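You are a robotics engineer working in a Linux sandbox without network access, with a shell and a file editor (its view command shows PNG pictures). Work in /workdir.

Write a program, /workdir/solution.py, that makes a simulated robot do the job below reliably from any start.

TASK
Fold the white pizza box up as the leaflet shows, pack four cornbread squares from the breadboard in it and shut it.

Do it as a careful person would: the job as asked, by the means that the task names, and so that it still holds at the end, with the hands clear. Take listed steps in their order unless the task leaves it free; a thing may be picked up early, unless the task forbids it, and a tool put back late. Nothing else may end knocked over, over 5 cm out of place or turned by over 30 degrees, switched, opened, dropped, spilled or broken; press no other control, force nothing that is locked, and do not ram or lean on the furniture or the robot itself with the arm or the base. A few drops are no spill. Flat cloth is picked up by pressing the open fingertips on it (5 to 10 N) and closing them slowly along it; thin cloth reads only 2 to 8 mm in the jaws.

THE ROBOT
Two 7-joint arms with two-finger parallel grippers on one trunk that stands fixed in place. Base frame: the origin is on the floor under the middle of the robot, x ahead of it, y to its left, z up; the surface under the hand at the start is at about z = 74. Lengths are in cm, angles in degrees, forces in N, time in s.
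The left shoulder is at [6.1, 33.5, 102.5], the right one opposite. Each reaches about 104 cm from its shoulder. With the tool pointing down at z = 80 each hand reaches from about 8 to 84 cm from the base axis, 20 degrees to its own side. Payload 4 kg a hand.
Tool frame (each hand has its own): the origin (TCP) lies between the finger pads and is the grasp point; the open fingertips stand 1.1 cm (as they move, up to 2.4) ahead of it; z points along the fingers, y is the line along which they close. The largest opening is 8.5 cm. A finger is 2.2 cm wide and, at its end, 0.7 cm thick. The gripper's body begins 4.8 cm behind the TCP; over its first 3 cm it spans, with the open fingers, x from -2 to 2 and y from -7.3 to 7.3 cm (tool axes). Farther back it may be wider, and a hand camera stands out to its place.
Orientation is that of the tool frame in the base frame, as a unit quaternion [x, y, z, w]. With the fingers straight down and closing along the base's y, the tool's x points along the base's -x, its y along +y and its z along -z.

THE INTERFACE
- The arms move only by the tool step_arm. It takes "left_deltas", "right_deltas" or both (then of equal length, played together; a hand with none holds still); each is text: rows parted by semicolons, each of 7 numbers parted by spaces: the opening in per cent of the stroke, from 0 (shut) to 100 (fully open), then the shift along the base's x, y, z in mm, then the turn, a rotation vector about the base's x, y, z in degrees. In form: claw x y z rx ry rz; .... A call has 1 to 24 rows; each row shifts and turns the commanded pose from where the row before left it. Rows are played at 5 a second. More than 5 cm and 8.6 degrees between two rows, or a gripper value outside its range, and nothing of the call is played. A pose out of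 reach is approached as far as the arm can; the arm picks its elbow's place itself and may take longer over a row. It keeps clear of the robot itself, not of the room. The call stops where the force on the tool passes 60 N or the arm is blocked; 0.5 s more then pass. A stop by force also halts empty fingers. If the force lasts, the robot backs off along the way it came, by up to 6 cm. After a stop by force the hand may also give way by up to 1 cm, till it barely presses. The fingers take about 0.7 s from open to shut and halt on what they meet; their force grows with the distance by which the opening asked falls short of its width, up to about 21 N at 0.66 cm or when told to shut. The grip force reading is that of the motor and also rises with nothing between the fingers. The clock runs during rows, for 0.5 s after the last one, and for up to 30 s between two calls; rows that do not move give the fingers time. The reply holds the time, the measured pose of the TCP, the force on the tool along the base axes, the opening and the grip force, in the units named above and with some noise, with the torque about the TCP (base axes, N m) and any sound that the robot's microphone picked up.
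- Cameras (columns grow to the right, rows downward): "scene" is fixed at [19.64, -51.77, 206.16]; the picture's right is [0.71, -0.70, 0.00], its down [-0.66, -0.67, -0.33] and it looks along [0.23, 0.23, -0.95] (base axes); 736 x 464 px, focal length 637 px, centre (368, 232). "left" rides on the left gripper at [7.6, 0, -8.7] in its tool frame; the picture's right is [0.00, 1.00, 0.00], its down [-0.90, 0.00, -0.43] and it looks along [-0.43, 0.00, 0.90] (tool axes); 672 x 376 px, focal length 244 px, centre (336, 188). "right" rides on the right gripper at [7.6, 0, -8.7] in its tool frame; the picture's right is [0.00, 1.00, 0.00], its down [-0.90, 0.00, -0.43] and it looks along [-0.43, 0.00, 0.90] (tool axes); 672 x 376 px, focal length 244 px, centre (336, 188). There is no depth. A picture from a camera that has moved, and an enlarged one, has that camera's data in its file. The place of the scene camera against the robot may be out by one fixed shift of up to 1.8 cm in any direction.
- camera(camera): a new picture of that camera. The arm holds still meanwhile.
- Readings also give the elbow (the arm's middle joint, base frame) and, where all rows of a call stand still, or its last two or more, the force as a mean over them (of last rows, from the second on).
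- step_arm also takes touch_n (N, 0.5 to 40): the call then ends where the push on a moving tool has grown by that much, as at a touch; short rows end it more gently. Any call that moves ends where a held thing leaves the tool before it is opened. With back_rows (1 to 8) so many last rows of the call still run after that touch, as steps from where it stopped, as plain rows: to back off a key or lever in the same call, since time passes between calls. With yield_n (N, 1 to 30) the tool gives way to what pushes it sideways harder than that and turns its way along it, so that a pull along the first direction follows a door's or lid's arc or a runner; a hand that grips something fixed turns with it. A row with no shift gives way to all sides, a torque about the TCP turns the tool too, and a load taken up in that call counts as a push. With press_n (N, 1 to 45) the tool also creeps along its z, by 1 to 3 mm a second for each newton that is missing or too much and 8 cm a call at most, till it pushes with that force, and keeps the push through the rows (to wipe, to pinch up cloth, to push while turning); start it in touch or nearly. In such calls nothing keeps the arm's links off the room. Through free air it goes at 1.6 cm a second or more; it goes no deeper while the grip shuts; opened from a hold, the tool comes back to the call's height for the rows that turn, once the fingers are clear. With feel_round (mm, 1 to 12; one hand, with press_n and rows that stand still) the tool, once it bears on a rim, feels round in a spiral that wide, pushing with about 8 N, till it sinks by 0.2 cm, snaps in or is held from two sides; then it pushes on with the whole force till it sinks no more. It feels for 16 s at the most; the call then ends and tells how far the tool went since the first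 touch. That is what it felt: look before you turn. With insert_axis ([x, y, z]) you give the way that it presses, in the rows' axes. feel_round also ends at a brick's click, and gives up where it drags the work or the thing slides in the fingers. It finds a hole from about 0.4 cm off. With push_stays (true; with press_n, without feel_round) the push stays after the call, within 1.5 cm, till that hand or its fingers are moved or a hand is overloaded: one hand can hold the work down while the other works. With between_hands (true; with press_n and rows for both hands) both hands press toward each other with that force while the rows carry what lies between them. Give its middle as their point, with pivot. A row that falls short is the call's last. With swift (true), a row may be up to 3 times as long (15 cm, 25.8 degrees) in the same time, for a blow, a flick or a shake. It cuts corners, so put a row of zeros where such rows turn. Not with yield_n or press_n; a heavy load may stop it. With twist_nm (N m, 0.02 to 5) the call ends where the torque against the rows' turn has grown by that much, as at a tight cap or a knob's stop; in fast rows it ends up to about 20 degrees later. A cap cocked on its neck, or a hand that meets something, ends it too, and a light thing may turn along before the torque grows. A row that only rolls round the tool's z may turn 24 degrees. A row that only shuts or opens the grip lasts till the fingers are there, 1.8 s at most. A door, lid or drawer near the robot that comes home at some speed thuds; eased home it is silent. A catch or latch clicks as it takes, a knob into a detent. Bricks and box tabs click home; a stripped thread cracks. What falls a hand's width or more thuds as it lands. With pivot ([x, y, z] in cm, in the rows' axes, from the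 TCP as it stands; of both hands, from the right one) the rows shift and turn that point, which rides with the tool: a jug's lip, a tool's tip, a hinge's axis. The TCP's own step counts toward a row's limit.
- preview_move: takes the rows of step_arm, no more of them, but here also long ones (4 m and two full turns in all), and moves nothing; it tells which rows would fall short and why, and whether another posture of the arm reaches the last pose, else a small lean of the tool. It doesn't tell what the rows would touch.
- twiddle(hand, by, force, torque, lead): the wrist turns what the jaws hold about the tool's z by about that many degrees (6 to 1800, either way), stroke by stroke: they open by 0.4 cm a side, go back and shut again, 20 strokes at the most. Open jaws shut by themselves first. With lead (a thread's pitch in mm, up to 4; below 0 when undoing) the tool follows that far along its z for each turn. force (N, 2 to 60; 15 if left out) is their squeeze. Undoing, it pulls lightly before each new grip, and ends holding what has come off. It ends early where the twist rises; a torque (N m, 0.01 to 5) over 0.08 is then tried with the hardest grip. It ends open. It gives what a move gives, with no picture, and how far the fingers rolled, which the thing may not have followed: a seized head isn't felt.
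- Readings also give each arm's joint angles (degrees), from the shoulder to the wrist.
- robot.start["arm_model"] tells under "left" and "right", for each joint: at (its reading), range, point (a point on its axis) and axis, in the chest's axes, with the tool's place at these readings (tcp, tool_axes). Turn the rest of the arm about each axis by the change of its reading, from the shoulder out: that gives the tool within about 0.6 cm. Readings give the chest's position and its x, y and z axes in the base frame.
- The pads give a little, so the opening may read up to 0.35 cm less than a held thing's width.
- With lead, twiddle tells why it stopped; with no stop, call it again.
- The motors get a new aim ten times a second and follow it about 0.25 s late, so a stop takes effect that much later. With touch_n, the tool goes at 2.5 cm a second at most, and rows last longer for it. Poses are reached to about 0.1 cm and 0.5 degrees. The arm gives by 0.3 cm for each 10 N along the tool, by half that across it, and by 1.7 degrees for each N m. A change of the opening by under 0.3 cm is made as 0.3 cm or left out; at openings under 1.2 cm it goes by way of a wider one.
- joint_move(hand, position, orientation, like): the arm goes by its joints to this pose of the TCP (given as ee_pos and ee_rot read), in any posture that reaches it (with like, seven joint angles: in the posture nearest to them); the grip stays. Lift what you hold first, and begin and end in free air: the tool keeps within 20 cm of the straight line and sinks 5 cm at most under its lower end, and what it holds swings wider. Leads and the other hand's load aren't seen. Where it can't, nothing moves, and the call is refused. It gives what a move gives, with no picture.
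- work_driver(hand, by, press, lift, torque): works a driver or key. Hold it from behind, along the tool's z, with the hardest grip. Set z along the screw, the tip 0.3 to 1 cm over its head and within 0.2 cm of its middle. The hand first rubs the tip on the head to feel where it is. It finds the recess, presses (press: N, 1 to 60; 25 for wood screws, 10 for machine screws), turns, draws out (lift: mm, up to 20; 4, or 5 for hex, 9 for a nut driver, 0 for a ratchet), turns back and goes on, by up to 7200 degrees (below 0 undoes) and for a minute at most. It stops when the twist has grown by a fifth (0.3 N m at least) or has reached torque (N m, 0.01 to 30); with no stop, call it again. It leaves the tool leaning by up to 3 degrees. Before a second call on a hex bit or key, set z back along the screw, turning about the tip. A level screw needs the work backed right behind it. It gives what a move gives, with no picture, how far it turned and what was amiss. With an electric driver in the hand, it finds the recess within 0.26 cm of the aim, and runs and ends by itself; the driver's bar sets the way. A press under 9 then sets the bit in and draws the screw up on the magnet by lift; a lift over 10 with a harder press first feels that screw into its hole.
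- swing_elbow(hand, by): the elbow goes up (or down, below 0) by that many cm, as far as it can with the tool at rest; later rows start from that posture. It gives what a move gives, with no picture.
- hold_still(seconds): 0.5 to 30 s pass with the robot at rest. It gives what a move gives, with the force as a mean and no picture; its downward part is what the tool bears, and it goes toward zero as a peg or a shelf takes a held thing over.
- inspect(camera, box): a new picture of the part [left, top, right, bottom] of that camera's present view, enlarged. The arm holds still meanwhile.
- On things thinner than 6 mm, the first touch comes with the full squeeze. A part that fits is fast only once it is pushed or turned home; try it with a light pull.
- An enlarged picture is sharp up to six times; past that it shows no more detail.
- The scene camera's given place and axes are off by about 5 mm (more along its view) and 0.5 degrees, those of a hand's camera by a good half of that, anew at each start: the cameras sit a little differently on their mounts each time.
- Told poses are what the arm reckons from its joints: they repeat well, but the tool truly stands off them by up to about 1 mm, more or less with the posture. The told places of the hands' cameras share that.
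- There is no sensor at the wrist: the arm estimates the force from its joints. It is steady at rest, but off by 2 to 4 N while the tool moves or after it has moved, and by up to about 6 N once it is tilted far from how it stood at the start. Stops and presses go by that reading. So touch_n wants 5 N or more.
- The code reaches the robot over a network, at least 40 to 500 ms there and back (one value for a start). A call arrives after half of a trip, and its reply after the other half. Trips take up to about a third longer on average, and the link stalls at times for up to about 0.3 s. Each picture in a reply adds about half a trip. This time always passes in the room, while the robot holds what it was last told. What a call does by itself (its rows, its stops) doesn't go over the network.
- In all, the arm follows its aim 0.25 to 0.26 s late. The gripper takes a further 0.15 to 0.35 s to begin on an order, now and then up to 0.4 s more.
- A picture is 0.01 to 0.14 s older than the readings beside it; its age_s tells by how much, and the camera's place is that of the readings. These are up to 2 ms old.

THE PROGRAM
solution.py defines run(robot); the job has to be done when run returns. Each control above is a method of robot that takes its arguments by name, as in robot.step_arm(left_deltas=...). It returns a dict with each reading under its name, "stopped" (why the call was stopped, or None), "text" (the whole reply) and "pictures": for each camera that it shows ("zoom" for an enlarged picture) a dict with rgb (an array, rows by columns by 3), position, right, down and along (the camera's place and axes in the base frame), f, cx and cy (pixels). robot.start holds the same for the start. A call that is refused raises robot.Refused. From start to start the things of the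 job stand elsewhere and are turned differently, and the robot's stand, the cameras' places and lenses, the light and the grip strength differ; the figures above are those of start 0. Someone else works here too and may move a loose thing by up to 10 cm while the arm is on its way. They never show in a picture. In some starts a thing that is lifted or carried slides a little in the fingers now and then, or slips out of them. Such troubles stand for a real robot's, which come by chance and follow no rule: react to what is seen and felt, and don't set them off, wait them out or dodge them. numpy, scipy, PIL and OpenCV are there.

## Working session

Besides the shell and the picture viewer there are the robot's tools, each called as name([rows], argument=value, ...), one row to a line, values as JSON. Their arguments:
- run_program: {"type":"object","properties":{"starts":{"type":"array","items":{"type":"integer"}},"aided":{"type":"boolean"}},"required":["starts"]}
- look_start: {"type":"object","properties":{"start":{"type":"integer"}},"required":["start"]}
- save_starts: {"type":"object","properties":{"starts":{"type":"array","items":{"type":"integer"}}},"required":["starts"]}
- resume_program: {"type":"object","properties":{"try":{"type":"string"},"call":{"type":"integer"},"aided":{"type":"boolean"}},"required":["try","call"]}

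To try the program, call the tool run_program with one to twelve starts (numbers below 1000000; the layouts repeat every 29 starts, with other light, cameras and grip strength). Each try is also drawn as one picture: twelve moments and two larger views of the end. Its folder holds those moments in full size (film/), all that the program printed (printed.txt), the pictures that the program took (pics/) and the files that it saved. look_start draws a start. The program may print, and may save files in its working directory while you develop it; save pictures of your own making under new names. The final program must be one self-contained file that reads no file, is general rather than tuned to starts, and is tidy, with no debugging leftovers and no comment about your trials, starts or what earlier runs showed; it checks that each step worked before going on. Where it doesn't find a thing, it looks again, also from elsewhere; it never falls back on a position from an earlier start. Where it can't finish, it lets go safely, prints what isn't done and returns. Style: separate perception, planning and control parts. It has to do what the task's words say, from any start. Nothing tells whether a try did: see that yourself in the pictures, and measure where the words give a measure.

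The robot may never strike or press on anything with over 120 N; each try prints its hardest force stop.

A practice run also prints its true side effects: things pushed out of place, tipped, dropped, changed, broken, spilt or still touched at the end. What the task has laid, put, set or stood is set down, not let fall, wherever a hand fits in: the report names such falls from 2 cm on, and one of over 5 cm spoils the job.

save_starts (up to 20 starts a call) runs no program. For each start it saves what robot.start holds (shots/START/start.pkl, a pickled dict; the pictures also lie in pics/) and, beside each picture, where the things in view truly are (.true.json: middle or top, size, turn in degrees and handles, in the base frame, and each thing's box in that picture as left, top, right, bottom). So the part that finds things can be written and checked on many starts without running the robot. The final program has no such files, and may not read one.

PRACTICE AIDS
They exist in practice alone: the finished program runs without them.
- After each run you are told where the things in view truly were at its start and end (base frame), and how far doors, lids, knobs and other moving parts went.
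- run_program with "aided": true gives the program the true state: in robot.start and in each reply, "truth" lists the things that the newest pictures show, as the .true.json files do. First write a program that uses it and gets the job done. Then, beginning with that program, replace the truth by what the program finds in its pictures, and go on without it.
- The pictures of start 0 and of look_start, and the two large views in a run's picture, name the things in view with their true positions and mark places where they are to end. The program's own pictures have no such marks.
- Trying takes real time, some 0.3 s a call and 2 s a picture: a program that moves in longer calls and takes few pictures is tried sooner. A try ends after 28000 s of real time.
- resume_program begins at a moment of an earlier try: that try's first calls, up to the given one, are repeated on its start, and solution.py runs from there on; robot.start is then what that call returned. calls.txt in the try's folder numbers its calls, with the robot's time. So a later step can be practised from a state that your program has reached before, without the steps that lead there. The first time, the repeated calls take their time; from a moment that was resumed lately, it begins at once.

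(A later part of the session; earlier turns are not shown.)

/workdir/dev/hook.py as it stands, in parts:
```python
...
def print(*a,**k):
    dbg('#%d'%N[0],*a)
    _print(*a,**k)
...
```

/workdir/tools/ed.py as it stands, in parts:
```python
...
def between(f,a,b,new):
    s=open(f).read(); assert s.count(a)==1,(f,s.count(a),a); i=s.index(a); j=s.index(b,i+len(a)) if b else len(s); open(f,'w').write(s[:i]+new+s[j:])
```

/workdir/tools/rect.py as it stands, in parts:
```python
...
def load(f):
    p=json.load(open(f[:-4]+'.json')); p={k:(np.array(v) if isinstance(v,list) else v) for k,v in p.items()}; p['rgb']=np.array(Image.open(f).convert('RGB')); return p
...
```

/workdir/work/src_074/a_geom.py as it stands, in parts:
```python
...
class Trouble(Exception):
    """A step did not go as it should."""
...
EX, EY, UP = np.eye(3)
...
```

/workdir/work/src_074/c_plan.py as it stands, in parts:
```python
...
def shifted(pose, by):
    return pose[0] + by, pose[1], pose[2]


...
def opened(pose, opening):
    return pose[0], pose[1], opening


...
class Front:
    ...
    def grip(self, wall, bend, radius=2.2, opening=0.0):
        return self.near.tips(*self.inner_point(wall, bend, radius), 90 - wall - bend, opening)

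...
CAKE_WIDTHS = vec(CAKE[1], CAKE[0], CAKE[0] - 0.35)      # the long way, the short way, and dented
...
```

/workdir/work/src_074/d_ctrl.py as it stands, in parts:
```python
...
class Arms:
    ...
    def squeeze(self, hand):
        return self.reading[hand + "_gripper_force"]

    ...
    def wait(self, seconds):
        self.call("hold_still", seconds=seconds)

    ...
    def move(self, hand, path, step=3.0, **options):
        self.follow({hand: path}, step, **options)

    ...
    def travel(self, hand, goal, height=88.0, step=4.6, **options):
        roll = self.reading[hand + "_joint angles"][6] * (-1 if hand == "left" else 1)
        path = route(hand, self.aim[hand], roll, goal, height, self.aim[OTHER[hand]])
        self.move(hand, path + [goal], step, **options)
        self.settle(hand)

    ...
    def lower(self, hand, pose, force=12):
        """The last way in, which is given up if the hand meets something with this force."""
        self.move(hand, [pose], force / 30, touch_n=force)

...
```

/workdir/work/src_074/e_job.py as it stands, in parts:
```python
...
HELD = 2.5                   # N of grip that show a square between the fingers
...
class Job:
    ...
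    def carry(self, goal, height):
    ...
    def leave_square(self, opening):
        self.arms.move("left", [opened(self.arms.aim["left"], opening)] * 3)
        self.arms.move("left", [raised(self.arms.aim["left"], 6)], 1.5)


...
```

```bash
cd /workdir; cat src/e_job.py
```

```text
# ======================================================================================
# Control: the job
# ======================================================================================
UPRIGHT = 80.0               # walls and wings have to stand at least this steeply
HELD = 2.5                   # N of grip that show a square between the fingers
GENTLE = 7.0                 # N at which a move near the squares is given up


class Job:
    def __init__(self, robot):
        self.arms = Arms(robot)
        self.eyes = Eyes(self.arms)
        self.packed, self.astray, self.locked, self.bite = [], None, False, 0.0
        self.changed, self.awkward, self.failures = [], [], 0

    @property
    def box(self):
        return self.eyes.box

    def expect(self, folds):
        self.eyes.box = self.box.folded(folds)

    def is_up(self, panels, least=UPRIGHT):
        return all(self.box.angle(panel) > least for panel in panels)

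    # ---- the order of the work ---------------------------------------------------------
    def steps(self):
        """Each step: what it brings about, the test for that, the means, and the room that it needs."""
        back_ears, front_ears = ([("ear", sx, sy) for sx in (1, -1)] for sy in (1, -1))
        return [
            ("a side wall is raised", lambda: max(map(self.box.angle, SIDES)) > 52, self.raise_first_side, None),
            ("both side walls stand", lambda: self.is_up(SIDES), self.raise_side, side_work),
            ("the back ears are folded in", lambda: self.is_up(back_ears, 60), lambda: self.fold_ears("right", back_ears), wall_work),
            ("the front ears are folded in", lambda: self.is_up(front_ears, 60), lambda: self.fold_ears("left", front_ears), wall_work),
            ("the front wall is rolled over and locked", lambda: self.locked and self.is_up(["front"], 75), self.fold_front, wall_work),
            ("the wings are folded", lambda: self.is_up(WINGS, 88), self.fold_wing, lid_work),
            ("the flap is folded", lambda: self.is_up(["flap"], 38), lambda: self.fold(["flap"], (84,), 3), lid_work),
            ("the back wall and lid are raised", lambda: self.is_up(["back"], 25), self.raise_lid, lid_work),
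            ("four squares are packed", lambda: len(self.packed) >= 4, self.pack, lid_work),
            ("the lid is shut", lambda: self.box.angle("back") + self.box.angle("lid") > 174, self.shut, lid_work)]

    def run(self):
        steps = self.steps()
        try:
            self.eyes.survey()
            while steps:
                self.carry_out(*steps[0])
                steps.pop(0)
        except Trouble as trouble:
            print("Stopped because %s. Not done: %s." % (trouble, "; ".join(step[0] for step in steps)))
        self.arms.let_go()

    def carry_out(self, what, done, act, work):
        """Acts and looks till the step is done; after trouble the hands let go and begin anew."""
        self.awkward, self.eyes.tolerance = [], STRAY_WOOD
        for self.failures in range(7):
            if done():
                return
            self.changed = []
            try:
                if work:
                    self.make_room(work)
                act()
            except Trouble as trouble:
                print("Trying again, because %s." % trouble)
                self.awkward += [self.box] * isinstance(trouble, OutOfReach)
                self.arms.let_go()
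            self.eyes.find_box(self.changed)
        if not done():
            raise Trouble("the tries ran out")

    # ---- shared moves ------------------------------------------------------------------
    def pinch(self, hand):
        self.arms.grip(hand, 0)
        self.check_card(hand)

    def check_card(self, hand):
        if not 0.15 < self.arms.width(hand) < 0.7:
            raise Trouble("the %s hand has not got the card" % hand)

    def hold_down(self, hand, pose, force, sideways=0 * EX):
        self.arms.travel(hand, backed(pose, 5), 90)
        self.eyes.confirm(hand)
        self.arms.press(hand, pose, force, sideways)
        self.eyes.confirm()

    def make_room(self, work):
        """Slides the box by a side wall to where the hands can do this work."""
        arms = self.arms
        for _ in range(2):
            goal = plan_place(self.box, self.eyes.room, work, self.awkward)
            if goal is None:
                return
            crease, path = plan_slide(self.box, goal, self.eyes.room)
            angle, height = min(self.box.angle(crease.panel), 90), 3.5 if self.packed else 2.4
            low, high = (on_panel(angle, radius, 0)[0] for radius in (2.4, WALL))
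            middle, opening = (low + high) / 2, high - low + 2.4
            arms.travel("right", crease.tips(middle, 6.5, 0, opening))
            self.eyes.confirm("right")
            arms.lower("right", crease.tips(middle, height, 0, opening))
            arms.move("right", [crease.tips(part * middle, height, 0, part * opening) for part in np.linspace(1, 0, 7)])
            self.pinch("right")
            arms.move("right", [raised(pose, height - 2.4) for pose in path], 1.5)
            arms.grip("right", opening + middle)
            arms.move("right", [raised(arms.aim["right"], 6)], 1.5)
            self.eyes.box = goal
            self.eyes.find_box()

    # ---- panels that lie flat ------------------------------------------------------------
    def find_edge(self, hand, crease, preload):
        """Slides a finger over the table against the free edge and gives the thrust that it has there."""
        arms, start, reach = self.arms, crease.length + 1.5, crease.length - preload
        arms.move(hand, [crease.push(start, 0.6)], 0.7)
        arms.settle(hand)
        arms.move(hand, [crease.push(start, -0.4)], 0.25)
        for _ in range(4):
            arms.move(hand, [crease.push(reach, -0.4)], 0.25)
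            bent = (tip(arms.pose(hand)) - tip(arms.aim[hand])) @ crease.out
            if bent > preload - 0.15:
                crease.origin = crease.origin + np.clip(reach + bent - crease.length + 0.15, -0.8, 0.8) * crease.out
                return (bent + 0.15) / GIVE[0]
            reach -= preload - bent + 0.1
            if reach < crease.length - preload - 1.0:
                break
        raise Trouble("the finger finds no edge")

    def lift_edge(self, crease):
        """Levers a flat panel off the table by its edge, so that a finger can get under it."""
        thrust, length = self.find_edge("right", crease, 1.25), crease.length
        self.arms.move("right", [crease.stroke(angle, thrust) for angle in [*range(0, 61, 3), 60, 60, 60]])
        self.arms.move("right", [crease.stroke(30 + 30 * part, thrust, part) for part in np.linspace(1, 0, 7)]
                       + [crease.push(length + 1.6, length / 2 + 0.5)], 1.0)

    def push_over(self, crease, top, seconds):
        """Bends a panel from below to the top angle, holds it there till it takes a set, and eases it back."""
        arms, angles, rest = self.arms, np.arange(top, 14, -4)[::-1], rest_angle(top)
        arms.move("right", [crease.push(crease.length + 1.6, 0.4)], 1.0)
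        arms.settle("right")
        arms.move("right", [crease.sweep(angle) for angle in angles if angle < 70], 1.0, touch_n=16)
        arms.move("right", [crease.sweep(angle) for angle in angles if angle >= 70], 1.0)
        arms.wait(seconds)
        parts = np.linspace(1, 0, 12)
        if top < 100:
            back = [crease.sweep(rest + part * (top - rest), part) for part in parts]
            back.append(shifted(back[-1], 0.8 * crease.out))
        else:
            back = [crease.stroke(rest + 6 + part * (top - rest - 6), 0, part / 2) for part in parts]
        arms.move("right", back + [shifted(back[-1], 0.2 * crease.out + UP), shifted(back[-1], 0.5 * crease.out + 4 * UP)], 1.0)

    def fold(self, panels, tops, seconds=6):
        crease, hold, top = plan_fold(self.box, self.eyes.room, panels, tops, self.failures)
        self.arms.travel("right", crease.push(crease.length + 1.5, 2.0))
        self.hold_down("left", hold, 27, 8.5 * crease.out)
        self.changed = [crease.panel]
        if self.box.angle(crease.panel) < 15:
            self.lift_edge(crease)
        self.push_over(crease, top, seconds)
        self.expect({crease.panel: rest_angle(top) - 3})
        self.arms.lift_off("left")

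    def raise_first_side(self):
        self.fold(SIDES, (150, 130, 110))

    def raise_side(self):
        self.fold([min(SIDES, key=self.box.angle)], (150,))

    def fold_wing(self):
        self.fold([min(WINGS, key=self.box.angle)], (159,))

    # ---- ears and front wall -------------------------------------------------------------
    def fold_ears(self, hand, panels):
        arms = self.arms
        ears = [Ear(hand, self.box, panel) for panel in panels if self.box.angle(panel) < 60]
        if hand == "right":
            arms.travel(hand, ears[0].approach(7))
        self.hold_down(OTHER[hand], base_hold(self.box, OTHER[hand]), 12)
        for ear in ears:
            arms.travel(hand, ear.approach(6))
            arms.lower(hand, ear.approach(2.7))
            self.pinch(hand)
            arms.move(hand, [ear.pose(angle) for angle in np.linspace(ear.start, Ear.TOP, 19)])
            arms.wait(6)
            self.check_card(hand)
            arms.move(hand, [ear.pose(angle) for angle in np.linspace(Ear.TOP, 86, 8)])
            arms.grip(hand, 2.5)
            arms.move(hand, [ear.pose(86, 8, 2.5)], 1.5)
            self.expect({ear.panel: 83})
        if hand == "left":
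            arms.rest(hand)
        arms.lift_off(OTHER[hand])

    def lift_inner_wall(self):
        """Creases the inner wall first, so that its tabs will later come down over their slots."""
        arms, crease = self.arms, Crease.for_hand("left", self.box, "top")
        arms.travel("left", crease.push(crease.length + 1.5, 2.0))
        thrust = self.find_edge("left", crease, 1.5)
        self.changed = ["inner"]
        arms.move("left", [crease.on_edge(angle, np.interp(angle, [6, 18, 60], [thrust, 21, 20]), min(3.5, angle / 9))
                           for angle in range(0, 88, 3)])
        arms.wait(3)
        arms.move("left", [crease.on_edge(52 + 35 * part, 18 * part, 3.5 * part) for part in np.linspace(1, 0, 8)]
                  + [crease.push(crease.length + 1.5, crease.length + 2)], 1.0)
        self.expect({"inner": 48})

    def lift_front_wall(self, front):
        """Takes the inner wall by its faces, bends it further and raises the front wall by it."""
        arms = self.arms
        self.changed = ["inner"]
        arms.travel("left", front.grip(0, 66, 6.5, 4.6))
        arms.move("left", [front.grip(0, 66, 2.2, opening) for opening in np.linspace(4.6, 0, 8)], 1.5)
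        self.pinch("left")
        arms.move("left", [front.grip(0, bend, 1.75) for bend in np.linspace(66, 110, 8)])
        arms.wait(3)
        self.changed = ["front"]
        arms.move("left", [front.grip(58 * part, np.interp(part, [0, 0.6, 1], [110, 70, 62])) for part in np.linspace(0, 1, 12)])
        arms.wait(5)
        arms.move("left", [front.grip(wall, 62) for wall in np.linspace(58, 35, 5)])
        arms.grip("left", 3)
        arms.move("left", [front.grip(35, 62, 6.5, 3)], 1.5)
        self.expect({"front": 31, "inner": 58})

    def lock_front_wall(self, front):
        """The left hand rolls the double wall over the ears; the right one presses its tabs into their slots."""
        arms, scoop, stood = self.arms, front.scoop(), self.is_up(["front"])
        arms.travel("left", scoop[0], 92)
        arms.move("left", scoop[1:3], 1.0)
        self.changed = ["front"]
        self.expect({"front": 52, "top": 33, "inner": 72})
        try:
            arms.move("left", scoop[3:] + front.roll())
            arms.move("left", [opened(arms.aim["left"], 0.5)] * 3)
            if not 0.75 < arms.width("left") < 1.25:
                raise Trouble("the inner wall does not lie against the ears")
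            arms.lift_off("right")
            self.press_tabs_home(front.top(), stood)
        finally:
            self.ease_pinch(3 if self.locked else STROKE, 8)
            arms.move("left", [backed(arms.aim["left"], 8)], 1.5)

    def ease_pinch(self, opening, rows):
        here = self.arms.pose("left")
        self.arms.move("left", [opened(here, part) for part in np.linspace(here[2], opening, rows + 1)[1:]])

    def press_tabs_home(self, top, stood):
        """Both tabs have to click, unless the wall already stood by itself; once they are in their slots, the pinch only rubs."""
        arms = self.arms
        arms.move("right", [raised(top, 3)])
        arms.move("right", [raised(top, 0.3)], 1.0)
        idle = arms.force("right")[2]
        for depth in (0.5, 1.0, *np.arange(1.5, 3.1, 0.25)):
            arms.move("right", [raised(top, -depth)], 0.25)
            if arms.force("right")[2] - idle > (39 if arms.clicks >= 2 else 47):
                break
        arms.wait(4)
        self.ease_pinch(1.3, 1)
        arms.wait(4)
        self.locked = arms.clicks >= 2 or stood
        if self.locked:
            self.expect({"front": 90, "top": 85, "inner": 95, **dict.fromkeys(SIDES, 88),
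                         **{("ear", sx, -1): 90 for sx in (1, -1)}})
        arms.move("right", [top, raised(top, 6)], 0.7)

    def fold_front(self):
        front = Front(self.box)
        self.hold_down("right", base_hold(self.box, "right"), 27, -8.5 * self.box.R @ EY)
        if self.box.angle("inner") < 25:
            self.lift_inner_wall()
        if self.box.angle("front") < 20:
            self.lift_front_wall(front)
        self.lock_front_wall(front)

    # ---- lid -------------------------------------------------------------------------------
    def raise_lid(self):
        """Raises the back wall and the lid by the flap, and lets them spring back to a slant."""
        arms, lid, flap = self.arms, Lid(self.box), min(self.box.angle("flap"), 53)
        arms.travel("right", lid.by_flap(0, flap + 8, 6.5, 4.2))
        self.hold_down("left", lid.base_hold(), 18)
        arms.move("right", [lid.by_flap(0, flap + 8, 2.4, opening) for opening in (4.2, 3, 2, 1, 0)], 1.5)
        self.pinch("right")
        self.changed = ["back"]
        arms.move("right", [lid.by_flap(angle, flap + np.interp(angle, [0, 20, 105], [8, 0, -20])) for angle in np.linspace(0, 105, 30)])
        arms.wait(5)
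        arms.move("right", [lid.by_flap(44 + 61 * part, flap - 20 * part) for part in np.linspace(1, 0, 14)])
        arms.grip("right", 3)
        arms.move("right", [lid.by_flap(44, flap, 7, 3)], 1.5)
        self.expect({"back": 39, "lid": 2.5})
        arms.lift_off("left")

    def shut(self):
        """The right hand swings the lid over; the left one tucks the flap in and presses the lid home."""
        arms, lid = self.arms, Lid(self.box)
        start = self.box.angle("back") + self.box.angle("lid") - 11
        arms.travel("right", (lid.behind(start)[0] + 14 * UP, *lid.astride(100)[1:]), 100)
        arms.move("right", [lid.behind(start)])
        self.hold_down("left", lid.wall_hold(), 20)
        arms.move("right", [lid.astride(start)], 1.5)
        arms.settle("right")
        self.changed = ["back"]
        arms.move("right", [lid.astride(angle) for angle in np.arange(149, start, -2.5)[::-1]])
        arms.lift_off("left")
        arms.travel("left", shifted(lid.tucking(149, 30), 2 * UP - 2 * lid.out), 92)
        arms.move("left", [lid.tucking(149, 30)], 1.0)
        arms.settle("left")
        self.tuck_flap(lid)
        above = lid.finger(-15.3, 9.5)
        arms.move("left", [raised(arms.aim["left"], 3.5), above], 1.5)
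        arms.follow({"left": [raised(above, -4.2)], "right": [lid.astride(178)]}, 0.5)
        arms.move("right", [shifted(arms.aim["right"], by) for by in (1.5 * UP + lid.out, 7 * UP + 3 * lid.out)], 1.0)
        arms.wait(3)
        arms.move("left", [above], 0.7)
        self.expect({"back": 88, "lid": 92, "flap": 88})
        self.changed = ["lid"]

    def tuck_flap(self, lid):
        arms, parts = self.arms, np.linspace(0, 1, 17)[1:]
        gives = [0.25 * max(0, 1.2 * part - 0.2) * lid.out for part in parts]
        arms.follow({"left": [shifted(lid.tucking(149 + 13 * part, 40 + 65 * part), give) for part, give in zip(parts, gives)],
                     "right": [shifted(lid.astride(149 + 13 * part), -give) for part, give in zip(parts, gives)]})
        wanted = CARD / 2 - lid.flap_point(162, 107, 3.0, CARD / 2)[0]
        for _ in range(3):
            right = arms.pose("right")
            behind = tip(right, y=right[2] / 2 * np.sign(right[1][:, 1] @ lid.out))
            extra = min((behind - tip(arms.pose("left"), x=-1.1)) @ lid.out - wanted, 0.7)
            if extra < 0.15:
                break
            arms.follow({hand: [shifted(arms.aim[hand], share * extra * lid.out)] for hand, share in (("left", 0.9), ("right", -0.5))})
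        left, squeeze = arms.aim["left"], arms.aim["right"][0] - lid.astride(162)[0]
        drop, parts = 6.0 - lid.flap_point(162, 105, 3.0, CARD / 2)[1], np.linspace(0, 1, 7)[1:]
        arms.follow({"left": [raised(left, drop * min(1, 1.5 * part)) for part in parts],
                     "right": [shifted(lid.astride(162 + 9 * part), squeeze) for part in parts]})
        arms.follow({"left": [shifted(arms.aim["left"], 0.5 * UP - 2.5 * lid.out)], "right": [lid.astride(171)]}, 0.45)

    # ---- squares ---------------------------------------------------------------------------
    def pack(self):
        if self.astray and self.failures < 5:
            self.retrieve(*self.astray)
        self.packed = self.eyes.find_packed()
        for _ in range(4 - len(self.packed)):
            self.transfer(free_slot(self.box, self.packed))
            self.packed = self.eyes.find_packed()

    def transfer(self, slot):
        """Takes one square into the box; if the way is barred, the square is put back."""
        arms, eyes = self.arms, self.eyes
        square, grip = choose_square(eyes.find_loose(), self.box, slot, self.failures)
        self.bite = bite_for(arms.squeeze("left"))
        arms.travel("left", raised(grip, 6))
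        square, others = eyes.find_again(square)
        plan = plan_transfer(square, others, self.box, slot)
        if not plan:
            raise Trouble("there is no longer room to take the square")
        grip, place = plan
        height = place[0][2] + 5.8
        self.take(grip)
        self.astray = (square, slot, others + self.packed)
        try:
            self.carry(place, height)
            eyes.confirm()
            self.set_down(place)
        except Trouble:
            if self.hold_square():
                self.carry(grip, height)
                self.set_down(grip)
            raise

    def retrieve(self, home, slot, others):
        """Looks for a square that has slipped out; unless it has landed well, it is laid back where it came from."""
        for spot in (self.arms.lost_at, home.foot, home.foot):
            square = self.eyes.find_fallen(spot, others)
            plan = square and not landed_well(square, self.box, slot) and plan_retrieval(square, others, home, self.box)
            if not plan:
                break
            grip, place = plan
            self.arms.travel("left", backed(grip, 7))
            self.take(grip, -grip[1][:, 2])
            self.carry(place, RETRIEVAL_Z)
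            self.set_down(place)
        self.astray = None

    def hold_square(self):
        """Whether the left fingers have a square; till they feel one, they shut to the next width that it may have."""
        arms = self.arms
        for opening in CAKE_WIDTHS - self.bite:
            if arms.squeeze("left") < HELD and opening < arms.aim["left"][2] - 0.3:
                arms.move("left", [opened(arms.aim["left"], opening)] * 4)
                arms.wait(0.5)
        return arms.squeeze("left") >= HELD

    def take(self, grip, coming_from=UP):
        self.arms.travel("left", shifted(grip, 3 * coming_from), 80)
        try:
            self.arms.lower("left", grip, GENTLE)
            if not self.hold_square():
                raise Trouble("the fingers missed the square")
        except Trouble:
            self.leave_square(grip[2])
            raise

    def carry(self, goal, height):
        arms, here = self.arms, self.arms.aim["left"]
        arms.lost_at = here[0]
        arms.move("left", [raised(here, height - here[0][2])], 1.5)
        if self.hold_square():
            arms.travel("left", opened(raised(goal, height - goal[0][2]), arms.aim["left"][2]), height, 2.5)
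        if not self.hold_square():
            raise Trouble("the square slipped out")

    def set_down(self, place):
        """A touch shortly above the place means that the square has slid down in the fingers and already stands."""
        arms = self.arms
        try:
            arms.lower("left", opened(place, arms.aim["left"][2]), GENTLE)
        except Trouble:
            if arms.pose("left")[0][2] > place[0][2] + 1.8:
                raise
        self.astray = None
        self.leave_square(arms.aim["left"][2] + self.bite + 0.6)

    def leave_square(self, opening):
        self.arms.move("left", [opened(self.arms.aim["left"], opening)] * 3)
        self.arms.move("left", [raised(self.arms.aim["left"], 6)], 1.5)


def run(robot):
    Job(robot).run()
```

```bash
cd /workdir; cat src/d_ctrl.py; cat dev/g7.py; grep -n "bite_for" -B3 -A8 src/c_plan.py
```

```text
# ======================================================================================
# Control: the arms
# ======================================================================================
class Arms:
    """Plays paths of poses on the robot and keeps track of what it was last told."""

    def __init__(self, robot):
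        self.robot, self.reading, self.clicks, self.lost_at = robot, robot.start, 0, None
        self.aim = {hand: self.pose(hand) for hand in HANDS}

    def pose(self, hand):
        return (vec(*self.reading[hand + "_ee_pos"]), Rotation.from_quat(self.reading[hand + "_ee_rot"]).as_matrix(),
                float(np.clip(self.reading[hand + "_grip_width"], 0, STROKE)))

    def width(self, hand):
        return self.pose(hand)[2]

    def squeeze(self, hand):
        return self.reading[hand + "_gripper_force"]

    def force(self, hand):
        return vec(*self.reading[hand + "_ft_force"])

    def call(self, name, **arguments):
        try:
            reply = getattr(self.robot, name)(**arguments)
        except self.robot.Refused as refusal:
            raise Trouble("the robot refused a call: %s" % refusal)
        if "left_ee_pos" in reply:
            self.reading = reply
        self.clicks += reply["text"].count("click")
        return reply

    def wait(self, seconds):
        self.call("hold_still", seconds=seconds)

    def rows(self, hand, path):
        return "; ".join(" ".join("%.4f" % number for number in (
            100 * end[2] / STROKE, *(10 * (end[0] - start[0])), *rotation_vector(end[1] @ start[1].T)))
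            for start, end in zip([self.aim[hand]] + path, path))

    def follow(self, paths, step=3.0, **options):
        """Moves hands along paths of equal length, in rows of at most step cm.

        It goes on when something slides out from between the fingers; whether that matters is for the caller to check.
        """
        rows, last = [], self.aim
        for poses in zip(*paths.values()):
            goal = dict(zip(paths, poses))
            count = int(np.ceil(max(steps_between(last[hand], goal[hand], step) for hand in goal) - 1e-6))
            rows += [{hand: part_way(last[hand], goal[hand], (index + 1) / count) for hand in goal} for index in range(count)]
            last = goal
        for first in range(0, len(rows), 24):
            part = rows[first:first + 24]
            reply = self.call("step_arm", **options,
                              **{hand + "_deltas": self.rows(hand, [row[hand] for row in part]) for hand in paths})
            self.aim.update(part[-1])
            if reply["stopped"] or "out of reach" in reply["text"]:
                wanted = dict(self.aim)
                for hand in HANDS:
                    if reply["stopped"] or hand + " hand out of reach" in reply["text"]:
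                        self.settle(hand)
                slid = re.search(r"row (\d+).*held thing left", reply["text"])
                if not reply["stopped"]:
                    raise OutOfReach("a place is out of reach")
                if not slid:
                    raise Trouble("a move was cut short (%s)" % reply["stopped"])
                self.lost_at = self.pose("left")[0]
                for hand in set(HANDS) - set(paths):
                    self.move(hand, [wanted[hand]], 0.5)
                left_over = rows[min(first + int(slid[1]), len(rows) - 1):]
                return self.follow({hand: [row[hand] for row in left_over] for hand in paths}, step, **options)

    def move(self, hand, path, step=3.0, **options):
        self.follow({hand: path}, step, **options)

    def settle(self, hand):
        """Takes the measured pose as the aim; for a hand that touches nothing."""
        self.aim[hand] = opened(self.pose(hand), self.aim[hand][2])

    def grip(self, hand, opening):
        self.move(hand, [opened(self.aim[hand], opening)])

    def travel(self, hand, goal, height=88.0, step=4.6, **options):
        roll = self.reading[hand + "_joint angles"][6] * (-1 if hand == "left" else 1)
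        path = route(hand, self.aim[hand], roll, goal, height, self.aim[OTHER[hand]])
        self.move(hand, path + [goal], step, **options)
        self.settle(hand)

    def rest(self, hand):
        """Takes a hand out of the way and unwinds its arm, whose joints stray in the course of the work."""
        goal = rest_pose(hand)
        try:
            if np.linalg.norm(self.aim[hand][0] - goal[0]) > 1:
                self.travel(hand, goal)
            if abs(self.reading[hand + "_joint angles"][2]) < 20:
                return
        except Trouble:
            if self.aim[hand][0][2] < goal[0][2] - 5:
                self.move(hand, [raised(self.aim[hand], goal[0][2] - self.aim[hand][0][2])])
        self.call("joint_move", hand=hand, position=goal[0].tolist(),
                  orientation=Rotation.from_matrix(goal[1]).as_quat().tolist(), like=REST_JOINTS[hand])
        self.settle(hand)

    def lower(self, hand, pose, force=12):
        """The last way in, which is given up if the hand meets something with this force."""
        self.move(hand, [pose], force / 30, touch_n=force)

    def press(self, hand, pose, force, sideways):
        """Bears down on the place with the force, and sideways with the given one."""
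        self.move(hand, [raised(pose, 0.5)], 1.5)
        idle, give = self.force(hand), 0.08 * np.eye(3) - 0.04 * np.outer(pose[1][:, 2], pose[1][:, 2])
        offset = felt = np.zeros(3)
        for part in (0.4, 0.8, 1, 1, 1):
            offset = offset - give @ (part * (force * UP - sideways) - felt)
            offset *= min(1, 3.2 / np.linalg.norm(offset))
            self.move(hand, [shifted(pose, offset)], 0.4)
            felt = self.force(hand) - idle
        if felt[2] < force / 2:
            raise Trouble("the %s hand finds nothing to hold down" % hand)

    def lift_off(self, hand):
        """Takes the load off a pressing finger and draws it back."""
        here = opened(self.pose(hand), self.aim[hand][2])
        self.move(hand, [raised(here, 0.1), raised(here, 0.6)], 0.4)
        self.move(hand, [within_reach(hand, backed(raised(here, 2), 7))])

    def let_go(self):
        """Frees both hands from whatever they touch or hold and takes them away."""
        def unload(hand):
            self.move(hand, [opened(self.pose(hand), self.aim[hand][2])], 0.4)
            if self.aim[hand][2] < self.width(hand) - 0.1:
                self.grip(hand, min(self.width(hand) + 1.5, STROKE))

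        def draw_back(hand):
            if self.aim[hand][0][2] < 94:
                self.move(hand, [backed(raised(self.aim[hand], 0.5), 1), backed(raised(self.aim[hand], 1), 7)], 1.0)

        for act, hand in itertools.product((unload, draw_back, self.rest, self.rest), HANDS):
            try:
                act(hand)
            except Trouble:
                continue


# ======================================================================================
# Control: looking
# ======================================================================================
SURVEY = {"right": (vec(56, -22, TABLE_Z), (120, 0, -120)), "left": (vec(56, 4, TABLE_Z), (70, -50))}
VIEW_HEIGHT = 41.0
STRAY_WOOD = 6.0             # square cm of table that may seem to show where the box is


class Eyes:
    """Takes pictures and keeps what is known of the box, the squares and the room."""

    def __init__(self, arms):
        self.arms, self.errors = arms, {camera: np.zeros(6) for camera in HANDS + ("scene",)}
        self.casts, self.box, self.room = {}, None, None
        self.squares, self.alarm, self.tolerance = [], 0.0, STRAY_WOOD

    def view(self, camera):
        picture = self.arms.call("camera", camera=camera)["pictures"][camera]
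        view = View(picture, self.errors[camera], None if camera == "scene" else self.arms.width(camera), self.casts.get(camera))
        self.casts[camera] = view.cast
        return view

    def view_from(self, hand, target, offset, up):
        self.arms.travel(hand, view_pose(hand, target, offset, up), 92)
        return self.view(hand)

    def look_round(self, hand, shift):
        target, rolls = SURVEY[hand]
        self.arms.rest(OTHER[hand])
        return [self.view_from(hand, target + shift, VIEW_HEIGHT * UP, heading(azimuth(target - SHOULDER[hand]) + roll))
                for roll in rolls]

    def survey(self):
        """Finds the flat blank and, by it, how the cameras sit; then what else is on the table."""
        for shift in (0 * EX, -14 * EY, 8 * EX + 12 * EY):
            views = self.look_round("right", shift)
            box, share = fit_box(views, search_box(views, Box(60, -20, 0), range(0, 360, 5), 60), with_camera=True)
            if share > 0.6:
                self.box, self.errors["right"] = box, views[0].error
                break
        else:
            raise Trouble("the flat box is not in sight")
        self.arms.rest("right")
        others = {"scene": [self.view("scene")], "left": self.look_round("left", 0 * EX)}
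        for camera, doubt in (("scene", 4), ("left", 1)):
            self.errors[camera] = calibrate(others[camera], box, doubt)
        self.squares = merged(square for view in others["left"] + views for square in find_squares(view, box))
        self.room = Room(views + others["left"] + others["scene"], box, self.squares)
        self.arms.rest("left")

    def look_at_box(self, aside):
        middle = self.box.rims().mean(axis=0) * (1, 1, 0) + TABLE_Z * UP
        up = self.box.R @ EX * np.sign(self.box.R[:, 0] @ (middle - SHOULDER["right"]))
        across = 3 * up + aside * 8 * self.box.R @ EY
        try:
            return [self.view_from("right", middle, VIEW_HEIGHT * UP + side * across, up) for side in (1, -1)]
        except Trouble:
            return [self.view("right")]
        finally:
            self.arms.rest("right")

    def find_box(self, changed=()):
        """Measures where the box is and how it is folded; the changed creases may be at any angle."""
        self.arms.rest("left")
        before = self.box
        for aside, enough in ((1, 0.7), (-1, 0.7), (0, 0.63), (1, 0.56)):
            box, share = refit_box(self.look_at_box(aside), self.box, changed)
            if share > enough:
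                self.box = box
                if np.linalg.norm(box.point(0, 20) - before.point(0, 20)) + np.linalg.norm(box.centre - before.centre) < 1.5:
                    self.tolerance = max(self.tolerance, 1.5 * self.alarm)
                self.alarm = 0.0
                return
            self.box = box if share > 0.5 else search_box([self.view("scene")], self.box, range(0, 360, 5), 60)
        raise Trouble("the box is not in sight")

    def confirm(self, *hands):
        """Makes sure that the box is still where it was; an alarm that proves false raises the tolerance."""
        for camera in ("scene",) + hands:
            in_view = balls([self.arms.pose(hand) for hand in HANDS if hand != camera])
            area = wood_instead(self.view(camera), self.box, in_view)
            if area > self.tolerance:
                self.alarm = area
                raise Trouble("the box seems to have been moved")

    def find_packed(self):
        view = self.view_from("left", self.box.centre, 34 * UP - 2 * self.box.R @ EY, EX + 0.4 * self.box.R @ EY)
        return find_squares(view, self.box, packed=True)

    def find_loose(self):
        """The squares outside the box: first where some were last seen, then all around."""
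        known = [np.mean([square.foot for square in self.squares], axis=0)] if self.squares else []
        for target in known + [vec(x, y, TABLE_Z) for x, y in ((62, 10), (52, -4), (72, 0), (56, 24), (62, -18))]:
            view = self.view_from("left", target, 30 * UP, unit((target - SHOULDER["left"]) * (1, 1, 0)))
            squares = find_squares(view, self.box)
            if squares:
                self.squares = squares
                return squares
        raise Trouble("no more squares are in sight")

    def find_fallen(self, spot, others):
        spot, ahead = vec(*spot[:2], TABLE_Z), unit((spot - SHOULDER["left"]) * (1, 1, 0))
        aside = 11 * np.cross(UP, ahead)
        return find_fallen([self.view_from("left", spot, 30 * UP + offset, ahead) for offset in (aside, -10 * ahead, -aside, 0)],
                           spot, others)

    def find_again(self, square):
        """The square as the left hand sees it from close by, and the others around it."""
        seen = find_squares(self.view("left"), self.box)
        for found in seen:
            if np.linalg.norm(found.foot - square.foot) < 2:
                return found, [other for other in merged(seen + self.squares) if other is not found]
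        raise Trouble("the square is no longer where it was")

def run(robot):
    F=open('log.txt','w'); a=Arms(robot); h='left'; rng=np.random.default_rng(1)
    def show(): r=a.reading; return '%.2f/%.0f%s'%(r['left_grip_width'],r['left_gripper_force'],'!'*bool(r['stopped']))
    def cmd(ws):
        a.call('step_arm',left_deltas='; '.join('%.4f 0 0 0 0 0 0'%(100*w/8.5) for w in ws)); a.aim[h]=opened(a.aim[h],ws[-1]); return show()
    for (x,y,yaw),steps in zip(SQS,STRATS):
      for quarter,W in ((0,4.6),(1,5.2)):
        head=min((yaw-90+90*quarter+k for k in (0,180)),key=lambda d:abs(wrap(d+40)))
        g=square_grip(vec(x,y,75),heading(head),10,W)
        a.travel(h,raised(opened(g,W+1.0),6),86); a.move(h,[opened(g,W+1.0)],1.0); out=[]
        for n in range(CYCLES):
            off=rng.uniform(-0.2,0.2)*g[1][:,1]; a.move(h,[(g[0]+off,turn(UP,rng.uniform(-4,4))@g[1],W+1.0)])
            res=[cmd([W+s]*4 if np.isscalar(s) else [W+q for q in s]) for s in steps]; out.append(res[-1][2:]+'*'*('!' in ''.join(res[:-1]))); bad=a.squeeze(h)<2.5; cmd([W+1.0]*2)
            if bad: break
        a.move(h,[raised(a.aim[h],7)]); r=a.call('camera',camera='left')
        _print(steps,W,*out,'probe',file=F,flush=True)
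    a.move(h,[raised(a.aim[h],15)]); r=a.call('camera',camera='left')
    for t in r.get('truth',[]):
        if t['name']=='cornbread square': pass
SQS=((50.7,4.8,98),(60.5,-2.5,97),(51.3,-3.2,94),(59.9,5.5,92))
CYCLES=20
STRATS=[(0.03,0.6,-0.57),(1.5,-0.57),(0.08,0.6,-0.52),(1.5,-0.52)]
423-FINGER = ((0, 0), (0, 0.7), (0.65, 1.25), (2.5, 0), (2.5, 1.3), (4.2, 2.9))      # cm behind its tip, and out from its pad
424-
425-
426:def bite_for(strength):
427-    """How far below a square's width jaws of this strength are told to shut; with less they chatter and dent it."""
428-    return float(np.interp(strength, [12, 34], [0.42, 0.5]))
429-
430-
431-def square_grip(foot, ahead, tilt, opening):
432-    return tips_at(foot + 1.3 * UP + 0.85 * np.tan(np.radians(tilt)) * ahead, leaning(ahead, -ahead, tilt), opening)
433-
434-
```

```bash
cd /workdir; cp -r src work/src_074; sed -n '/^CAKE/,$p' src/c_plan.py | head -220; cat dev/slip.py dev/slipA.py
```

```text
CAKE_WIDTHS = vec(CAKE[1], CAKE[0], CAKE[0] - 0.35)      # the long way, the short way, and dented
FINGER = ((0, 0), (0, 0.7), (0.65, 1.25), (2.5, 0), (2.5, 1.3), (4.2, 2.9))      # cm behind its tip, and out from its pad


def bite_for(strength):
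    """How far below a square's width jaws of this strength are told to shut; with less they chatter and dent it."""
    return float(np.interp(strength, [12, 34], [0.42, 0.5]))


def square_grip(foot, ahead, tilt, opening):
    return tips_at(foot + 1.3 * UP + 0.85 * np.tan(np.radians(tilt)) * ahead, leaning(ahead, -ahead, tilt), opening)


def finger_points(pose, play, profile):
    """Points on both fingers when they are open by so much more."""
    return vec(*[tip(backed(pose, back), x, side * ((pose[2] + play) / 2 + thick))
                 for x in (-1.1, 0, 1.1) for side in (1, -1) for back, thick in profile])


def standing_rims(box):
    rims = box.rims()
    return rims[rims[:, 2] > TABLE_Z + 1]


def plan_transfer(square, others, box, slot):
    """How the left hand takes a square and sets it down in the box: (grip with the fingers still open, place)."""
    standing, options = standing_rims(box), []
    for quarter, tilt, play in itertools.product(range(4), range(10, 23 if slot[1] < 0 else 39, 4), (1.5, 0.9)):
        width = square.size[1 - quarter % 2]
        grip = square_grip(square.foot, heading(square.yaw + 90 * quarter), tilt, width)
        place = square_grip(box.point(*slot, CARD + 0.1), box.R @ EY, tilt, width)
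        margin = reach_margin("left", [grip, raised(grip, 7), place, raised(place, 7)])
        fingers = finger_points(grip, play, FINGER[:3])
        room = min([gap(fingers, standing), gap(balls([grip])[4:], standing)] + [other.distance(fingers) for other in others])
        if margin > 0.5 and room > 0.2 and most_roll("left", [grip]) < MOST_ROLL:
            score = min(margin, 3) + 3 * min(room, 0.7) + 1.5 * play - 0.06 * tilt - 3 * width - 0.005 * most_roll("left", [grip])
            options.append((score, opened(grip, width + play), place))
    return max(options, key=lambda option: option[0])[1:] if options else None


def choose_square(squares, box, slot, failures):
    """The farthest square that the left hand can take to this place (after failures, another), and its grip on it."""
    options = []
    for square in sorted(squares, key=lambda square: -np.linalg.norm(square.foot - SHOULDER["left"])):
        plan = slot and plan_transfer(square, [other for other in squares if other is not square], box, slot)
        if plan:
            options.append((square, plan[0]))
    if not options:
        raise Trouble("no square can be brought into the box")
    return options[failures // 2 % len(options)]


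def free_slot(box, packed):
    """A place in the box for the next square, as near to one of the usual four as there is room."""
    taken = [box.local(square.foot) for square in packed]
    places = [(np.hypot(x - slot[0], y - slot[1]) + 0.1 * index, (x, y))
              for index, slot in enumerate(SLOTS)
              for x in slot[0] + np.arange(-3, 3.1, 0.25) for y in slot[1] + np.arange(-3, 3.1, 0.25)
              if abs(x) < 4.2 and -4.3 < y < 5.4
              and all(abs(x - other[0]) > 6.2 or abs(y - other[1]) > 5.7 for other in taken)]
    return min(places)[1] if places else None


def landed_well(square, box, slot):
    """Whether a fallen square lies flat on the ground and, if that is in the box, in its slot."""
    in_the_way = box.holds(square.centre) and np.linalg.norm(box.local(square.centre)[:2] - slot) > 1.2
    return square.tilt() < 20 and square.foot[2] < TABLE_Z + BOARD + 1 and not in_the_way


def plan_retrieval(square, others, home, box):
    """How the left hand takes a fallen square and turns it so that it comes to lie flat where it came from: (grip, place)."""
    walls = [Square(*box.point(x, y), box.yaw, (long, wide, WALL + CARD)) for x, y, long, wide in (
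        (0, -EAR_Y, 2 * SIDE_X, 1), (0, EAR_Y, 2 * SIDE_X, CARD), (SIDE_X, 0, CARD, 2 * EAR_Y), (-SIDE_X, 0, CARD, 2 * EAR_Y))]
    obstacles = np.vstack([standing_rims(box)] + [other.solids()[0] for other in others])

    def holding(held, R, width):
        return tips_at(held.centre + 0.3 * R[:, 2], R, width)

    def merit(pose, play, ground):
        fingers, body = finger_points(pose, play, FINGER), balls([pose, backed(pose, 5)])
        body = body[body[:, 3] > 2]
        room = min([gap(body, obstacles), (body[:, 2] - body[:, 3]).min() - TABLE_Z - BOARD, fingers[:, 2].min() - ground]
                   + [block.distance(fingers) for block in others + walls])
        margin = reach_margin("left", [pose, backed(pose, 7), raised(pose, RETRIEVAL_Z - pose[0][2])])
        possible = margin > 0.5 and room > 0.15 and most_roll("left", [pose]) < MOST_ROLL
        return min(margin, 3) + 4 * min(room, 0.7) + 1.5 * play if possible else -np.inf

    options = []
    for index, sign, tilt in itertools.product((0, 1), (1, -1), range(-20, 41, 10)):
        across, width = sign * square.R[:, index], square.size[index]
        if abs(across[2]) > 0.6:
            continue
        down = across * across[2] - UP
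        grip = holding(square, axes(down, np.cross(across, down)) @ turn(EY, tilt), width)
        ease, play = max((merit(grip, play, square.solids()[0][:, 2].min()), play) for play in (1.5, 0.9))
        for direction, lean in itertools.product(range(0, 360, 30), range(-20, 51, 10)) if ease > -np.inf else ():
            R = leaning(heading(direction), -heading(direction), lean)
            laid = Square(*home.foot, 0, tumble=R @ grip[1].T @ square.R)
            if laid.tilt() < 45:
                place = raised(holding(laid, R, width), home.foot[2] + 0.3 - laid.solids()[0][:, 2].min())
                score = ease + merit(place, 0.9, home.foot[2]) - 0.08 * laid.tilt() - 0.02 * (abs(tilt) + abs(lean)) - 2 * width
                options += [(score, opened(grip, width + play), place)] * int(score > -np.inf)
    return max(options, key=lambda option: option[0])[1:] if options else None


# ---- where on the table the box is worked on -----------------------------------------------
def side_work(box):
    toward = heading(azimuth(SHOULDER["left"] - box.centre))
    right = Crease.for_hand("right", box, min(SIDES, key=box.angle)).outline(150)
    return {"left": [holding_pose(box, 0, 0, toward, 30), base_hold(box, "left")], "right": right}


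def wall_work(box):
    front = Front(box)
    right = [base_hold(box, "right"), front.top()]
    left = [base_hold(box, "left"), front.grip(0, 66), front.grip(58, 62)]
    left += Crease.for_hand("left", box, "top").outline(90) + front.scoop()[::3] + front.roll()[::18]
    for sx in (1, -1):
        right += Ear("right", box, ("ear", sx, 1)).outline()
        left += Ear("left", box, ("ear", sx, -1)).outline()
    return {"left": left, "right": right}


def lid_work(box):
    lid, toward = Lid(box), heading(azimuth(SHOULDER["left"] - box.point(0, 22)))
    right = [lid.by_flap(angle, 45) for angle in (0, 50, 105)] + [lid.behind(28), lid.astride(171)]
    for panel in WINGS + ["flap"]:
        right += Crease.for_hand("right", box, panel).outline(120)
    left = [raised(holding_pose(box, 0, 22, toward, 42), 8), lid.base_hold(), backed(lid.wall_hold(), 5), lid.tucking(149, 40)]
    left += [raised(square_grip(box.point(*slot), box.R @ EY, 14, 5), 7) for slot in SLOTS]
    return {"left": left, "right": right}


def carried(points, places):
    """Points given in the box's frame, in the room for each of the places (x, y, yaw)."""
    c, s = (value[..., None] for value in cos_sin(places[..., 2]))
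    x, y, z = points[:, :3].T
    return np.stack([places[..., :1] + c * x - s * y, places[..., 1:2] + s * x + c * y, TABLE_Z + z + 0 * c], axis=-1)


def shortfall(value, wanted):
    return np.maximum(0, wanted - value) ** 2


def plan_place(box, room, work, awkward):
    """Where both hands have the most room and reach for the work, away from awkward places; None if the box is there."""
    usual = box.moved(48, -20, 180)
    places = vec(*itertools.product(range(36, 57), range(-36, -3), range(150, 211, 5)), (*box.centre[:2], box.yaw))

    def everywhere(points):
        return carried(usual.local(points[:, :3]), places)

    cost = 0.004 * ((places[:, 0] - 48) ** 2 + (places[:, 1] + 20) ** 2 + wrap(places[:, 2] - 180) ** 2)
    for other in awkward:
        cost += 30 * np.exp(-((places[:, :2] - other.centre[:2]) ** 2).sum(axis=1) / 20 - wrap(places[:, 2] - other.yaw) ** 2 / 200)
    cost += 6 * shortfall(room.clearance(everywhere(usual.rims())).min(axis=1), 1.5)
    for hand, poses in work(usual).items():
        parts = balls(poses)
        parts = parts[parts[:, 2] - parts[:, 3] < TABLE_Z + 14]
        wrists = everywhere(vec(*[SHOULDER[hand] + wrist_offset(hand, pose) for pose in poses]))
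        tips = everywhere(vec(*map(tip, poses)))
        fingers = (tips - wrists) / np.linalg.norm(tips - wrists, axis=2, keepdims=True)
        cost += 2 * shortfall(arm_margins(wrists - SHOULDER[hand], fingers).min(axis=1), 2.5)
        cost += shortfall((room.clearance(everywhere(parts)) - parts[:, 3]).min(axis=1), 1.5)
        cost += 2 * shortfall(np.where(tips[..., 2] < TABLE_Z + 1, tips[..., 0], np.inf).min(axis=1), NEAREST_X)
    step = abs(places[cost.argmin()] - places[-1])
    near = max(step[:2]) < 1.2 and abs(wrap(step[2])) < 3.5
    return None if near or cost[-1] < cost.min() + 2.5 else box.moved(*places[cost.argmin()])


def plan_slide(box, goal, room):
    """How the right hand slides the box to the goal by a raised side: (crease, path of the grip)."""
    turned = wrap(goal.yaw - box.yaw)
    u = np.linspace(0, 1, int(max(np.linalg.norm(goal.centre - box.centre) / 1.5, abs(turned) / 4, 6)) + 1)[:, None]
    bows = vec(*itertools.product(range(-12, 13, 3), range(-12, 13, 3), (-0.9, -0.45, 0, 0.45, 0.9)))[:, None]
    places = (vec(*box.centre[:2], box.yaw) + u * vec(*(goal.centre - box.centre)[:2], turned)
              + u * (1 - u) * bows * (4, 4, turned))

    def everywhere(points):
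        return carried(box.local(points[:, :3]), places)

    rims = everywhere(box.rims()[::2])
    cost = 0.01 * np.abs(bows[:, 0]) @ (1, 1, 5) + shortfall(room.clearance(rims).min(axis=2), 1.5).mean(axis=1) * 10
    cost += shortfall(rims[..., 0].min(axis=(1, 2)), 17) + shortfall(places[..., 0].min(axis=1), NEAREST_X + 5)
    options = []
    for sx, flip in itertools.product((1, -1), repeat=2):
        if box.angle(("side", sx)) > 52:
            crease = Crease(box, ("side", sx), 0, flip)
            grip = crease.tips(0, 2.4)
            wrists = everywhere(vec(SHOULDER["right"] + wrist_offset("right", grip)))[:, :, 0] - SHOULDER["right"]
            bearing = np.degrees(np.arctan2(wrists[..., 1], wrists[..., 0]))
            roll = np.abs(wrist_roll("right", grip) + places[..., 2] - box.yaw - bearing + bearing[:, :1]).max(axis=1)
            parts = balls([grip])
            total = (cost + shortfall(arm_margins(wrists, -UP).min(axis=1), 2) + 0.002 * roll
                     + shortfall(MOST_ROLL, roll) + shortfall((room.clearance(everywhere(parts)) - parts[:, 3]).min(axis=(1, 2)), 0.5))
            path = [Crease(box.moved(*place), ("side", sx), 0, flip).tips(0, 2.4) for place in places[total.argmin()]]
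            options.append((total.min(), crease, path))
    return min(options, key=lambda option: option[0])[1:]

W=0.32-BASE_Y
_carry=Job.carry; _transfer=Job.transfer; ARMED=[False]; COUNT=[0]
def _t(s,slot):
    COUNT[0]+=1; ARMED[0]=True
    try: return _transfer(s,slot)
    finally: ARMED[0]=False
def _c(s,goal,height):
    if not (ARMED[0] and COUNT[0] in PLAN): return _carry(s,goal,height)
    ARMED[0]=False; name,where,yaw=PLAN[COUNT[0]]; arms=s.arms
    point=where(s.box,s.astray[2]); foot=tip(goal)
    drop=shifted(goal,(point-foot)*(1,1,0)); drop=(drop[0],turn(UP,yaw)@drop[1],drop[2])
    _carry(s,drop,height); w=arms.aim['left'][2]
    arms.move('left',[opened(arms.aim['left'],5.3)]*4); arms.lost_at=arms.pose('left')[0]+vec(-1,-2,0); arms.move('left',[raised(arms.aim['left'],6)])
    dbg('DROPPED',name); raise Trouble('forced drop: '+name)
Job.transfer=_t; Job.carry=_c
_wrap('find_fallen',lambda r,*a: dbg('FALLEN',r and (np.round(r.centre,1).tolist(),round(r.tilt()),round(azimuth(r.R[:,0])%180)),'true',[(t['centre'],t['yaw'],t['tilt']) for t in TR.get('sq',[])]))
_lean=lambda p: round(np.degrees(np.arccos(-p[1][2,2]))*(1 if p[1][2,0]>0 else -1))
_wrap('plan_retrieval',lambda r,*a: dbg('RETRIEVAL',r and [(_lean(p),round(azimuth(p[1][:,0])),np.round(p[0],1).tolist(),p[2]) for p in r]))
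PLAN={1:('wall exact',lambda b,q:b.point(-3.5,W-0.2),8),3:('wall in',lambda b,q:b.point(3,W+0.8),-10),5:('on loose square',lambda b,q:q[0].foot+vec(1.2,0.5,0),20)}
```

```bash
cd /workdir; python3 - <<'E'
import sys; sys.path.insert(0,'tools'); from ed import *
between(E,'    def hold_square(self):','    def carry(self, goal, height):','''    def set_jaws(self, opening):
        self.arms.move("left", [opened(self.arms.aim["left"], opening)] * 4)

    def hold_square(self, widest=None):
        """Whether the left fingers have a square; till they feel one, they shut to the next width that it may have.

        If they are free to open up to the widest, they take a short run-up: from close by, strong jaws do not halt on cake.
        """
        arms = self.arms
        for width in CAKE_WIDTHS:
            if arms.squeeze("left") < HELD and width - self.bite < arms.aim["left"][2] - 0.3:
                if widest:
                    self.set_jaws(min(width + RUN_UP, widest))
                self.set_jaws(width - self.bite)
                arms.wait(0.5)
        return arms.squeeze("left") >= HELD

    def take(self, grip, coming_from=UP):
        self.arms.travel("left", shifted(grip, 3 * coming_from), 80)
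        try:
            self.arms.lower("left", grip, GENTLE)
            self.set_jaws(min(CAKE_WIDTHS[0] + 0.1, grip[2]))
            if not self.hold_square(grip[2]):
                raise Trouble("the fingers missed the square")
        except Trouble:
            self.leave_square(grip[2])
            raise

''')
sub(E,'''GENTLE = 7.0 ''','''RUN_UP = 0.6                 # cm from which the jaws close in on a square
GENTLE = 7.0 ''')
sub(E,'''        self.arms.move("left", [opened(self.arms.aim["left"], opening)] * 3)
        self.arms.move("left", [raised''','''        self.set_jaws(opening)
        self.arms.move("left", [raised''')
sub(C,'[12, 34], [0.42, 0.5]','[12, 34], [0.42, 0.52]')
E
sed -n '/def set_jaws/,$p' src/e_job.py
cat tools/res.py; grep -n "CAKE =" src/*.py; python3 - <<'E'
import json,glob,collections
c=collections.Counter()
for f in glob.glob('/workdir/shots/*/pics/*scene*.true.json'):
    d=json.load(open(f)); L=d if isinstance(d,list) else d.get('things',d)
    n=0
    for t in L:
        if 'cornbread' in t['name']: c[tuple(t['size'])]+=1; n+=1
    c['n%d'%n]+=1
print(c)
E
```

```text
    def set_jaws(self, opening):
        self.arms.move("left", [opened(self.arms.aim["left"], opening)] * 4)

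    def hold_square(self, widest=None):
        """Whether the left fingers have a square; till they feel one, they shut to the next width that it may have.

        If they are free to open up to the widest, they take a short run-up: from close by, strong jaws do not halt on cake.
        """
        arms = self.arms
        for width in CAKE_WIDTHS:
            if arms.squeeze("left") < HELD and width - self.bite < arms.aim["left"][2] - 0.3:
                if widest:
                    self.set_jaws(min(width + RUN_UP, widest))
                self.set_jaws(width - self.bite)
                arms.wait(0.5)
        return arms.squeeze("left") >= HELD

    def take(self, grip, coming_from=UP):
        self.arms.travel("left", shifted(grip, 3 * coming_from), 80)
        try:
            self.arms.lower("left", grip, GENTLE)
            self.set_jaws(min(CAKE_WIDTHS[0] + 0.1, grip[2]))
            if not self.hold_square(grip[2]):
                raise Trouble("the fingers missed the square")
        except Trouble:
            self.leave_square(grip[2])
            raise

    def carry(self, goal, height):
        arms, here = self.arms, self.arms.aim["left"]
        arms.lost_at = here[0]
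        arms.move("left", [raised(here, height - here[0][2])], 1.5)
        if self.hold_square():
            arms.travel("left", opened(raised(goal, height - goal[0][2]), arms.aim["left"][2]), height, 2.5)
        if not self.hold_square():
            raise Trouble("the square slipped out")

    def set_down(self, place):
        """A touch shortly above the place means that the square has slid down in the fingers and already stands."""
        arms = self.arms
        try:
            arms.lower("left", opened(place, arms.aim["left"][2]), GENTLE)
        except Trouble:
            if arms.pose("left")[0][2] > place[0][2] + 1.8:
                raise
        self.astray = None
        self.leave_square(arms.aim["left"][2] + self.bite + 0.6)

    def leave_square(self, opening):
        self.set_jaws(opening)
        self.arms.move("left", [raised(self.arms.aim["left"], 6)], 1.5)


def run(robot):
    Job(robot).run()
import sys,glob,zlib,base64,subprocess
run,call=sys.argv[1:3]; f=glob.glob(f'/workdir/runs/{int(run):03d}_*/**/state_{call}.pkl',recursive=True)
f=[x for x in f if len(sys.argv)<4 or 'start%s/'%sys.argv[3] in x][0]
subprocess.run('./mkdev',cwd='/workdir',shell=True)
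open('/workdir/solution.py','a').write('\nSTATE=%r\n'%base64.b64encode(zlib.compress(open(f,'rb').read())).decode()); print(f)
Counter({(4.6, 5.2, 3.0): 116, 'n4': 29})
```

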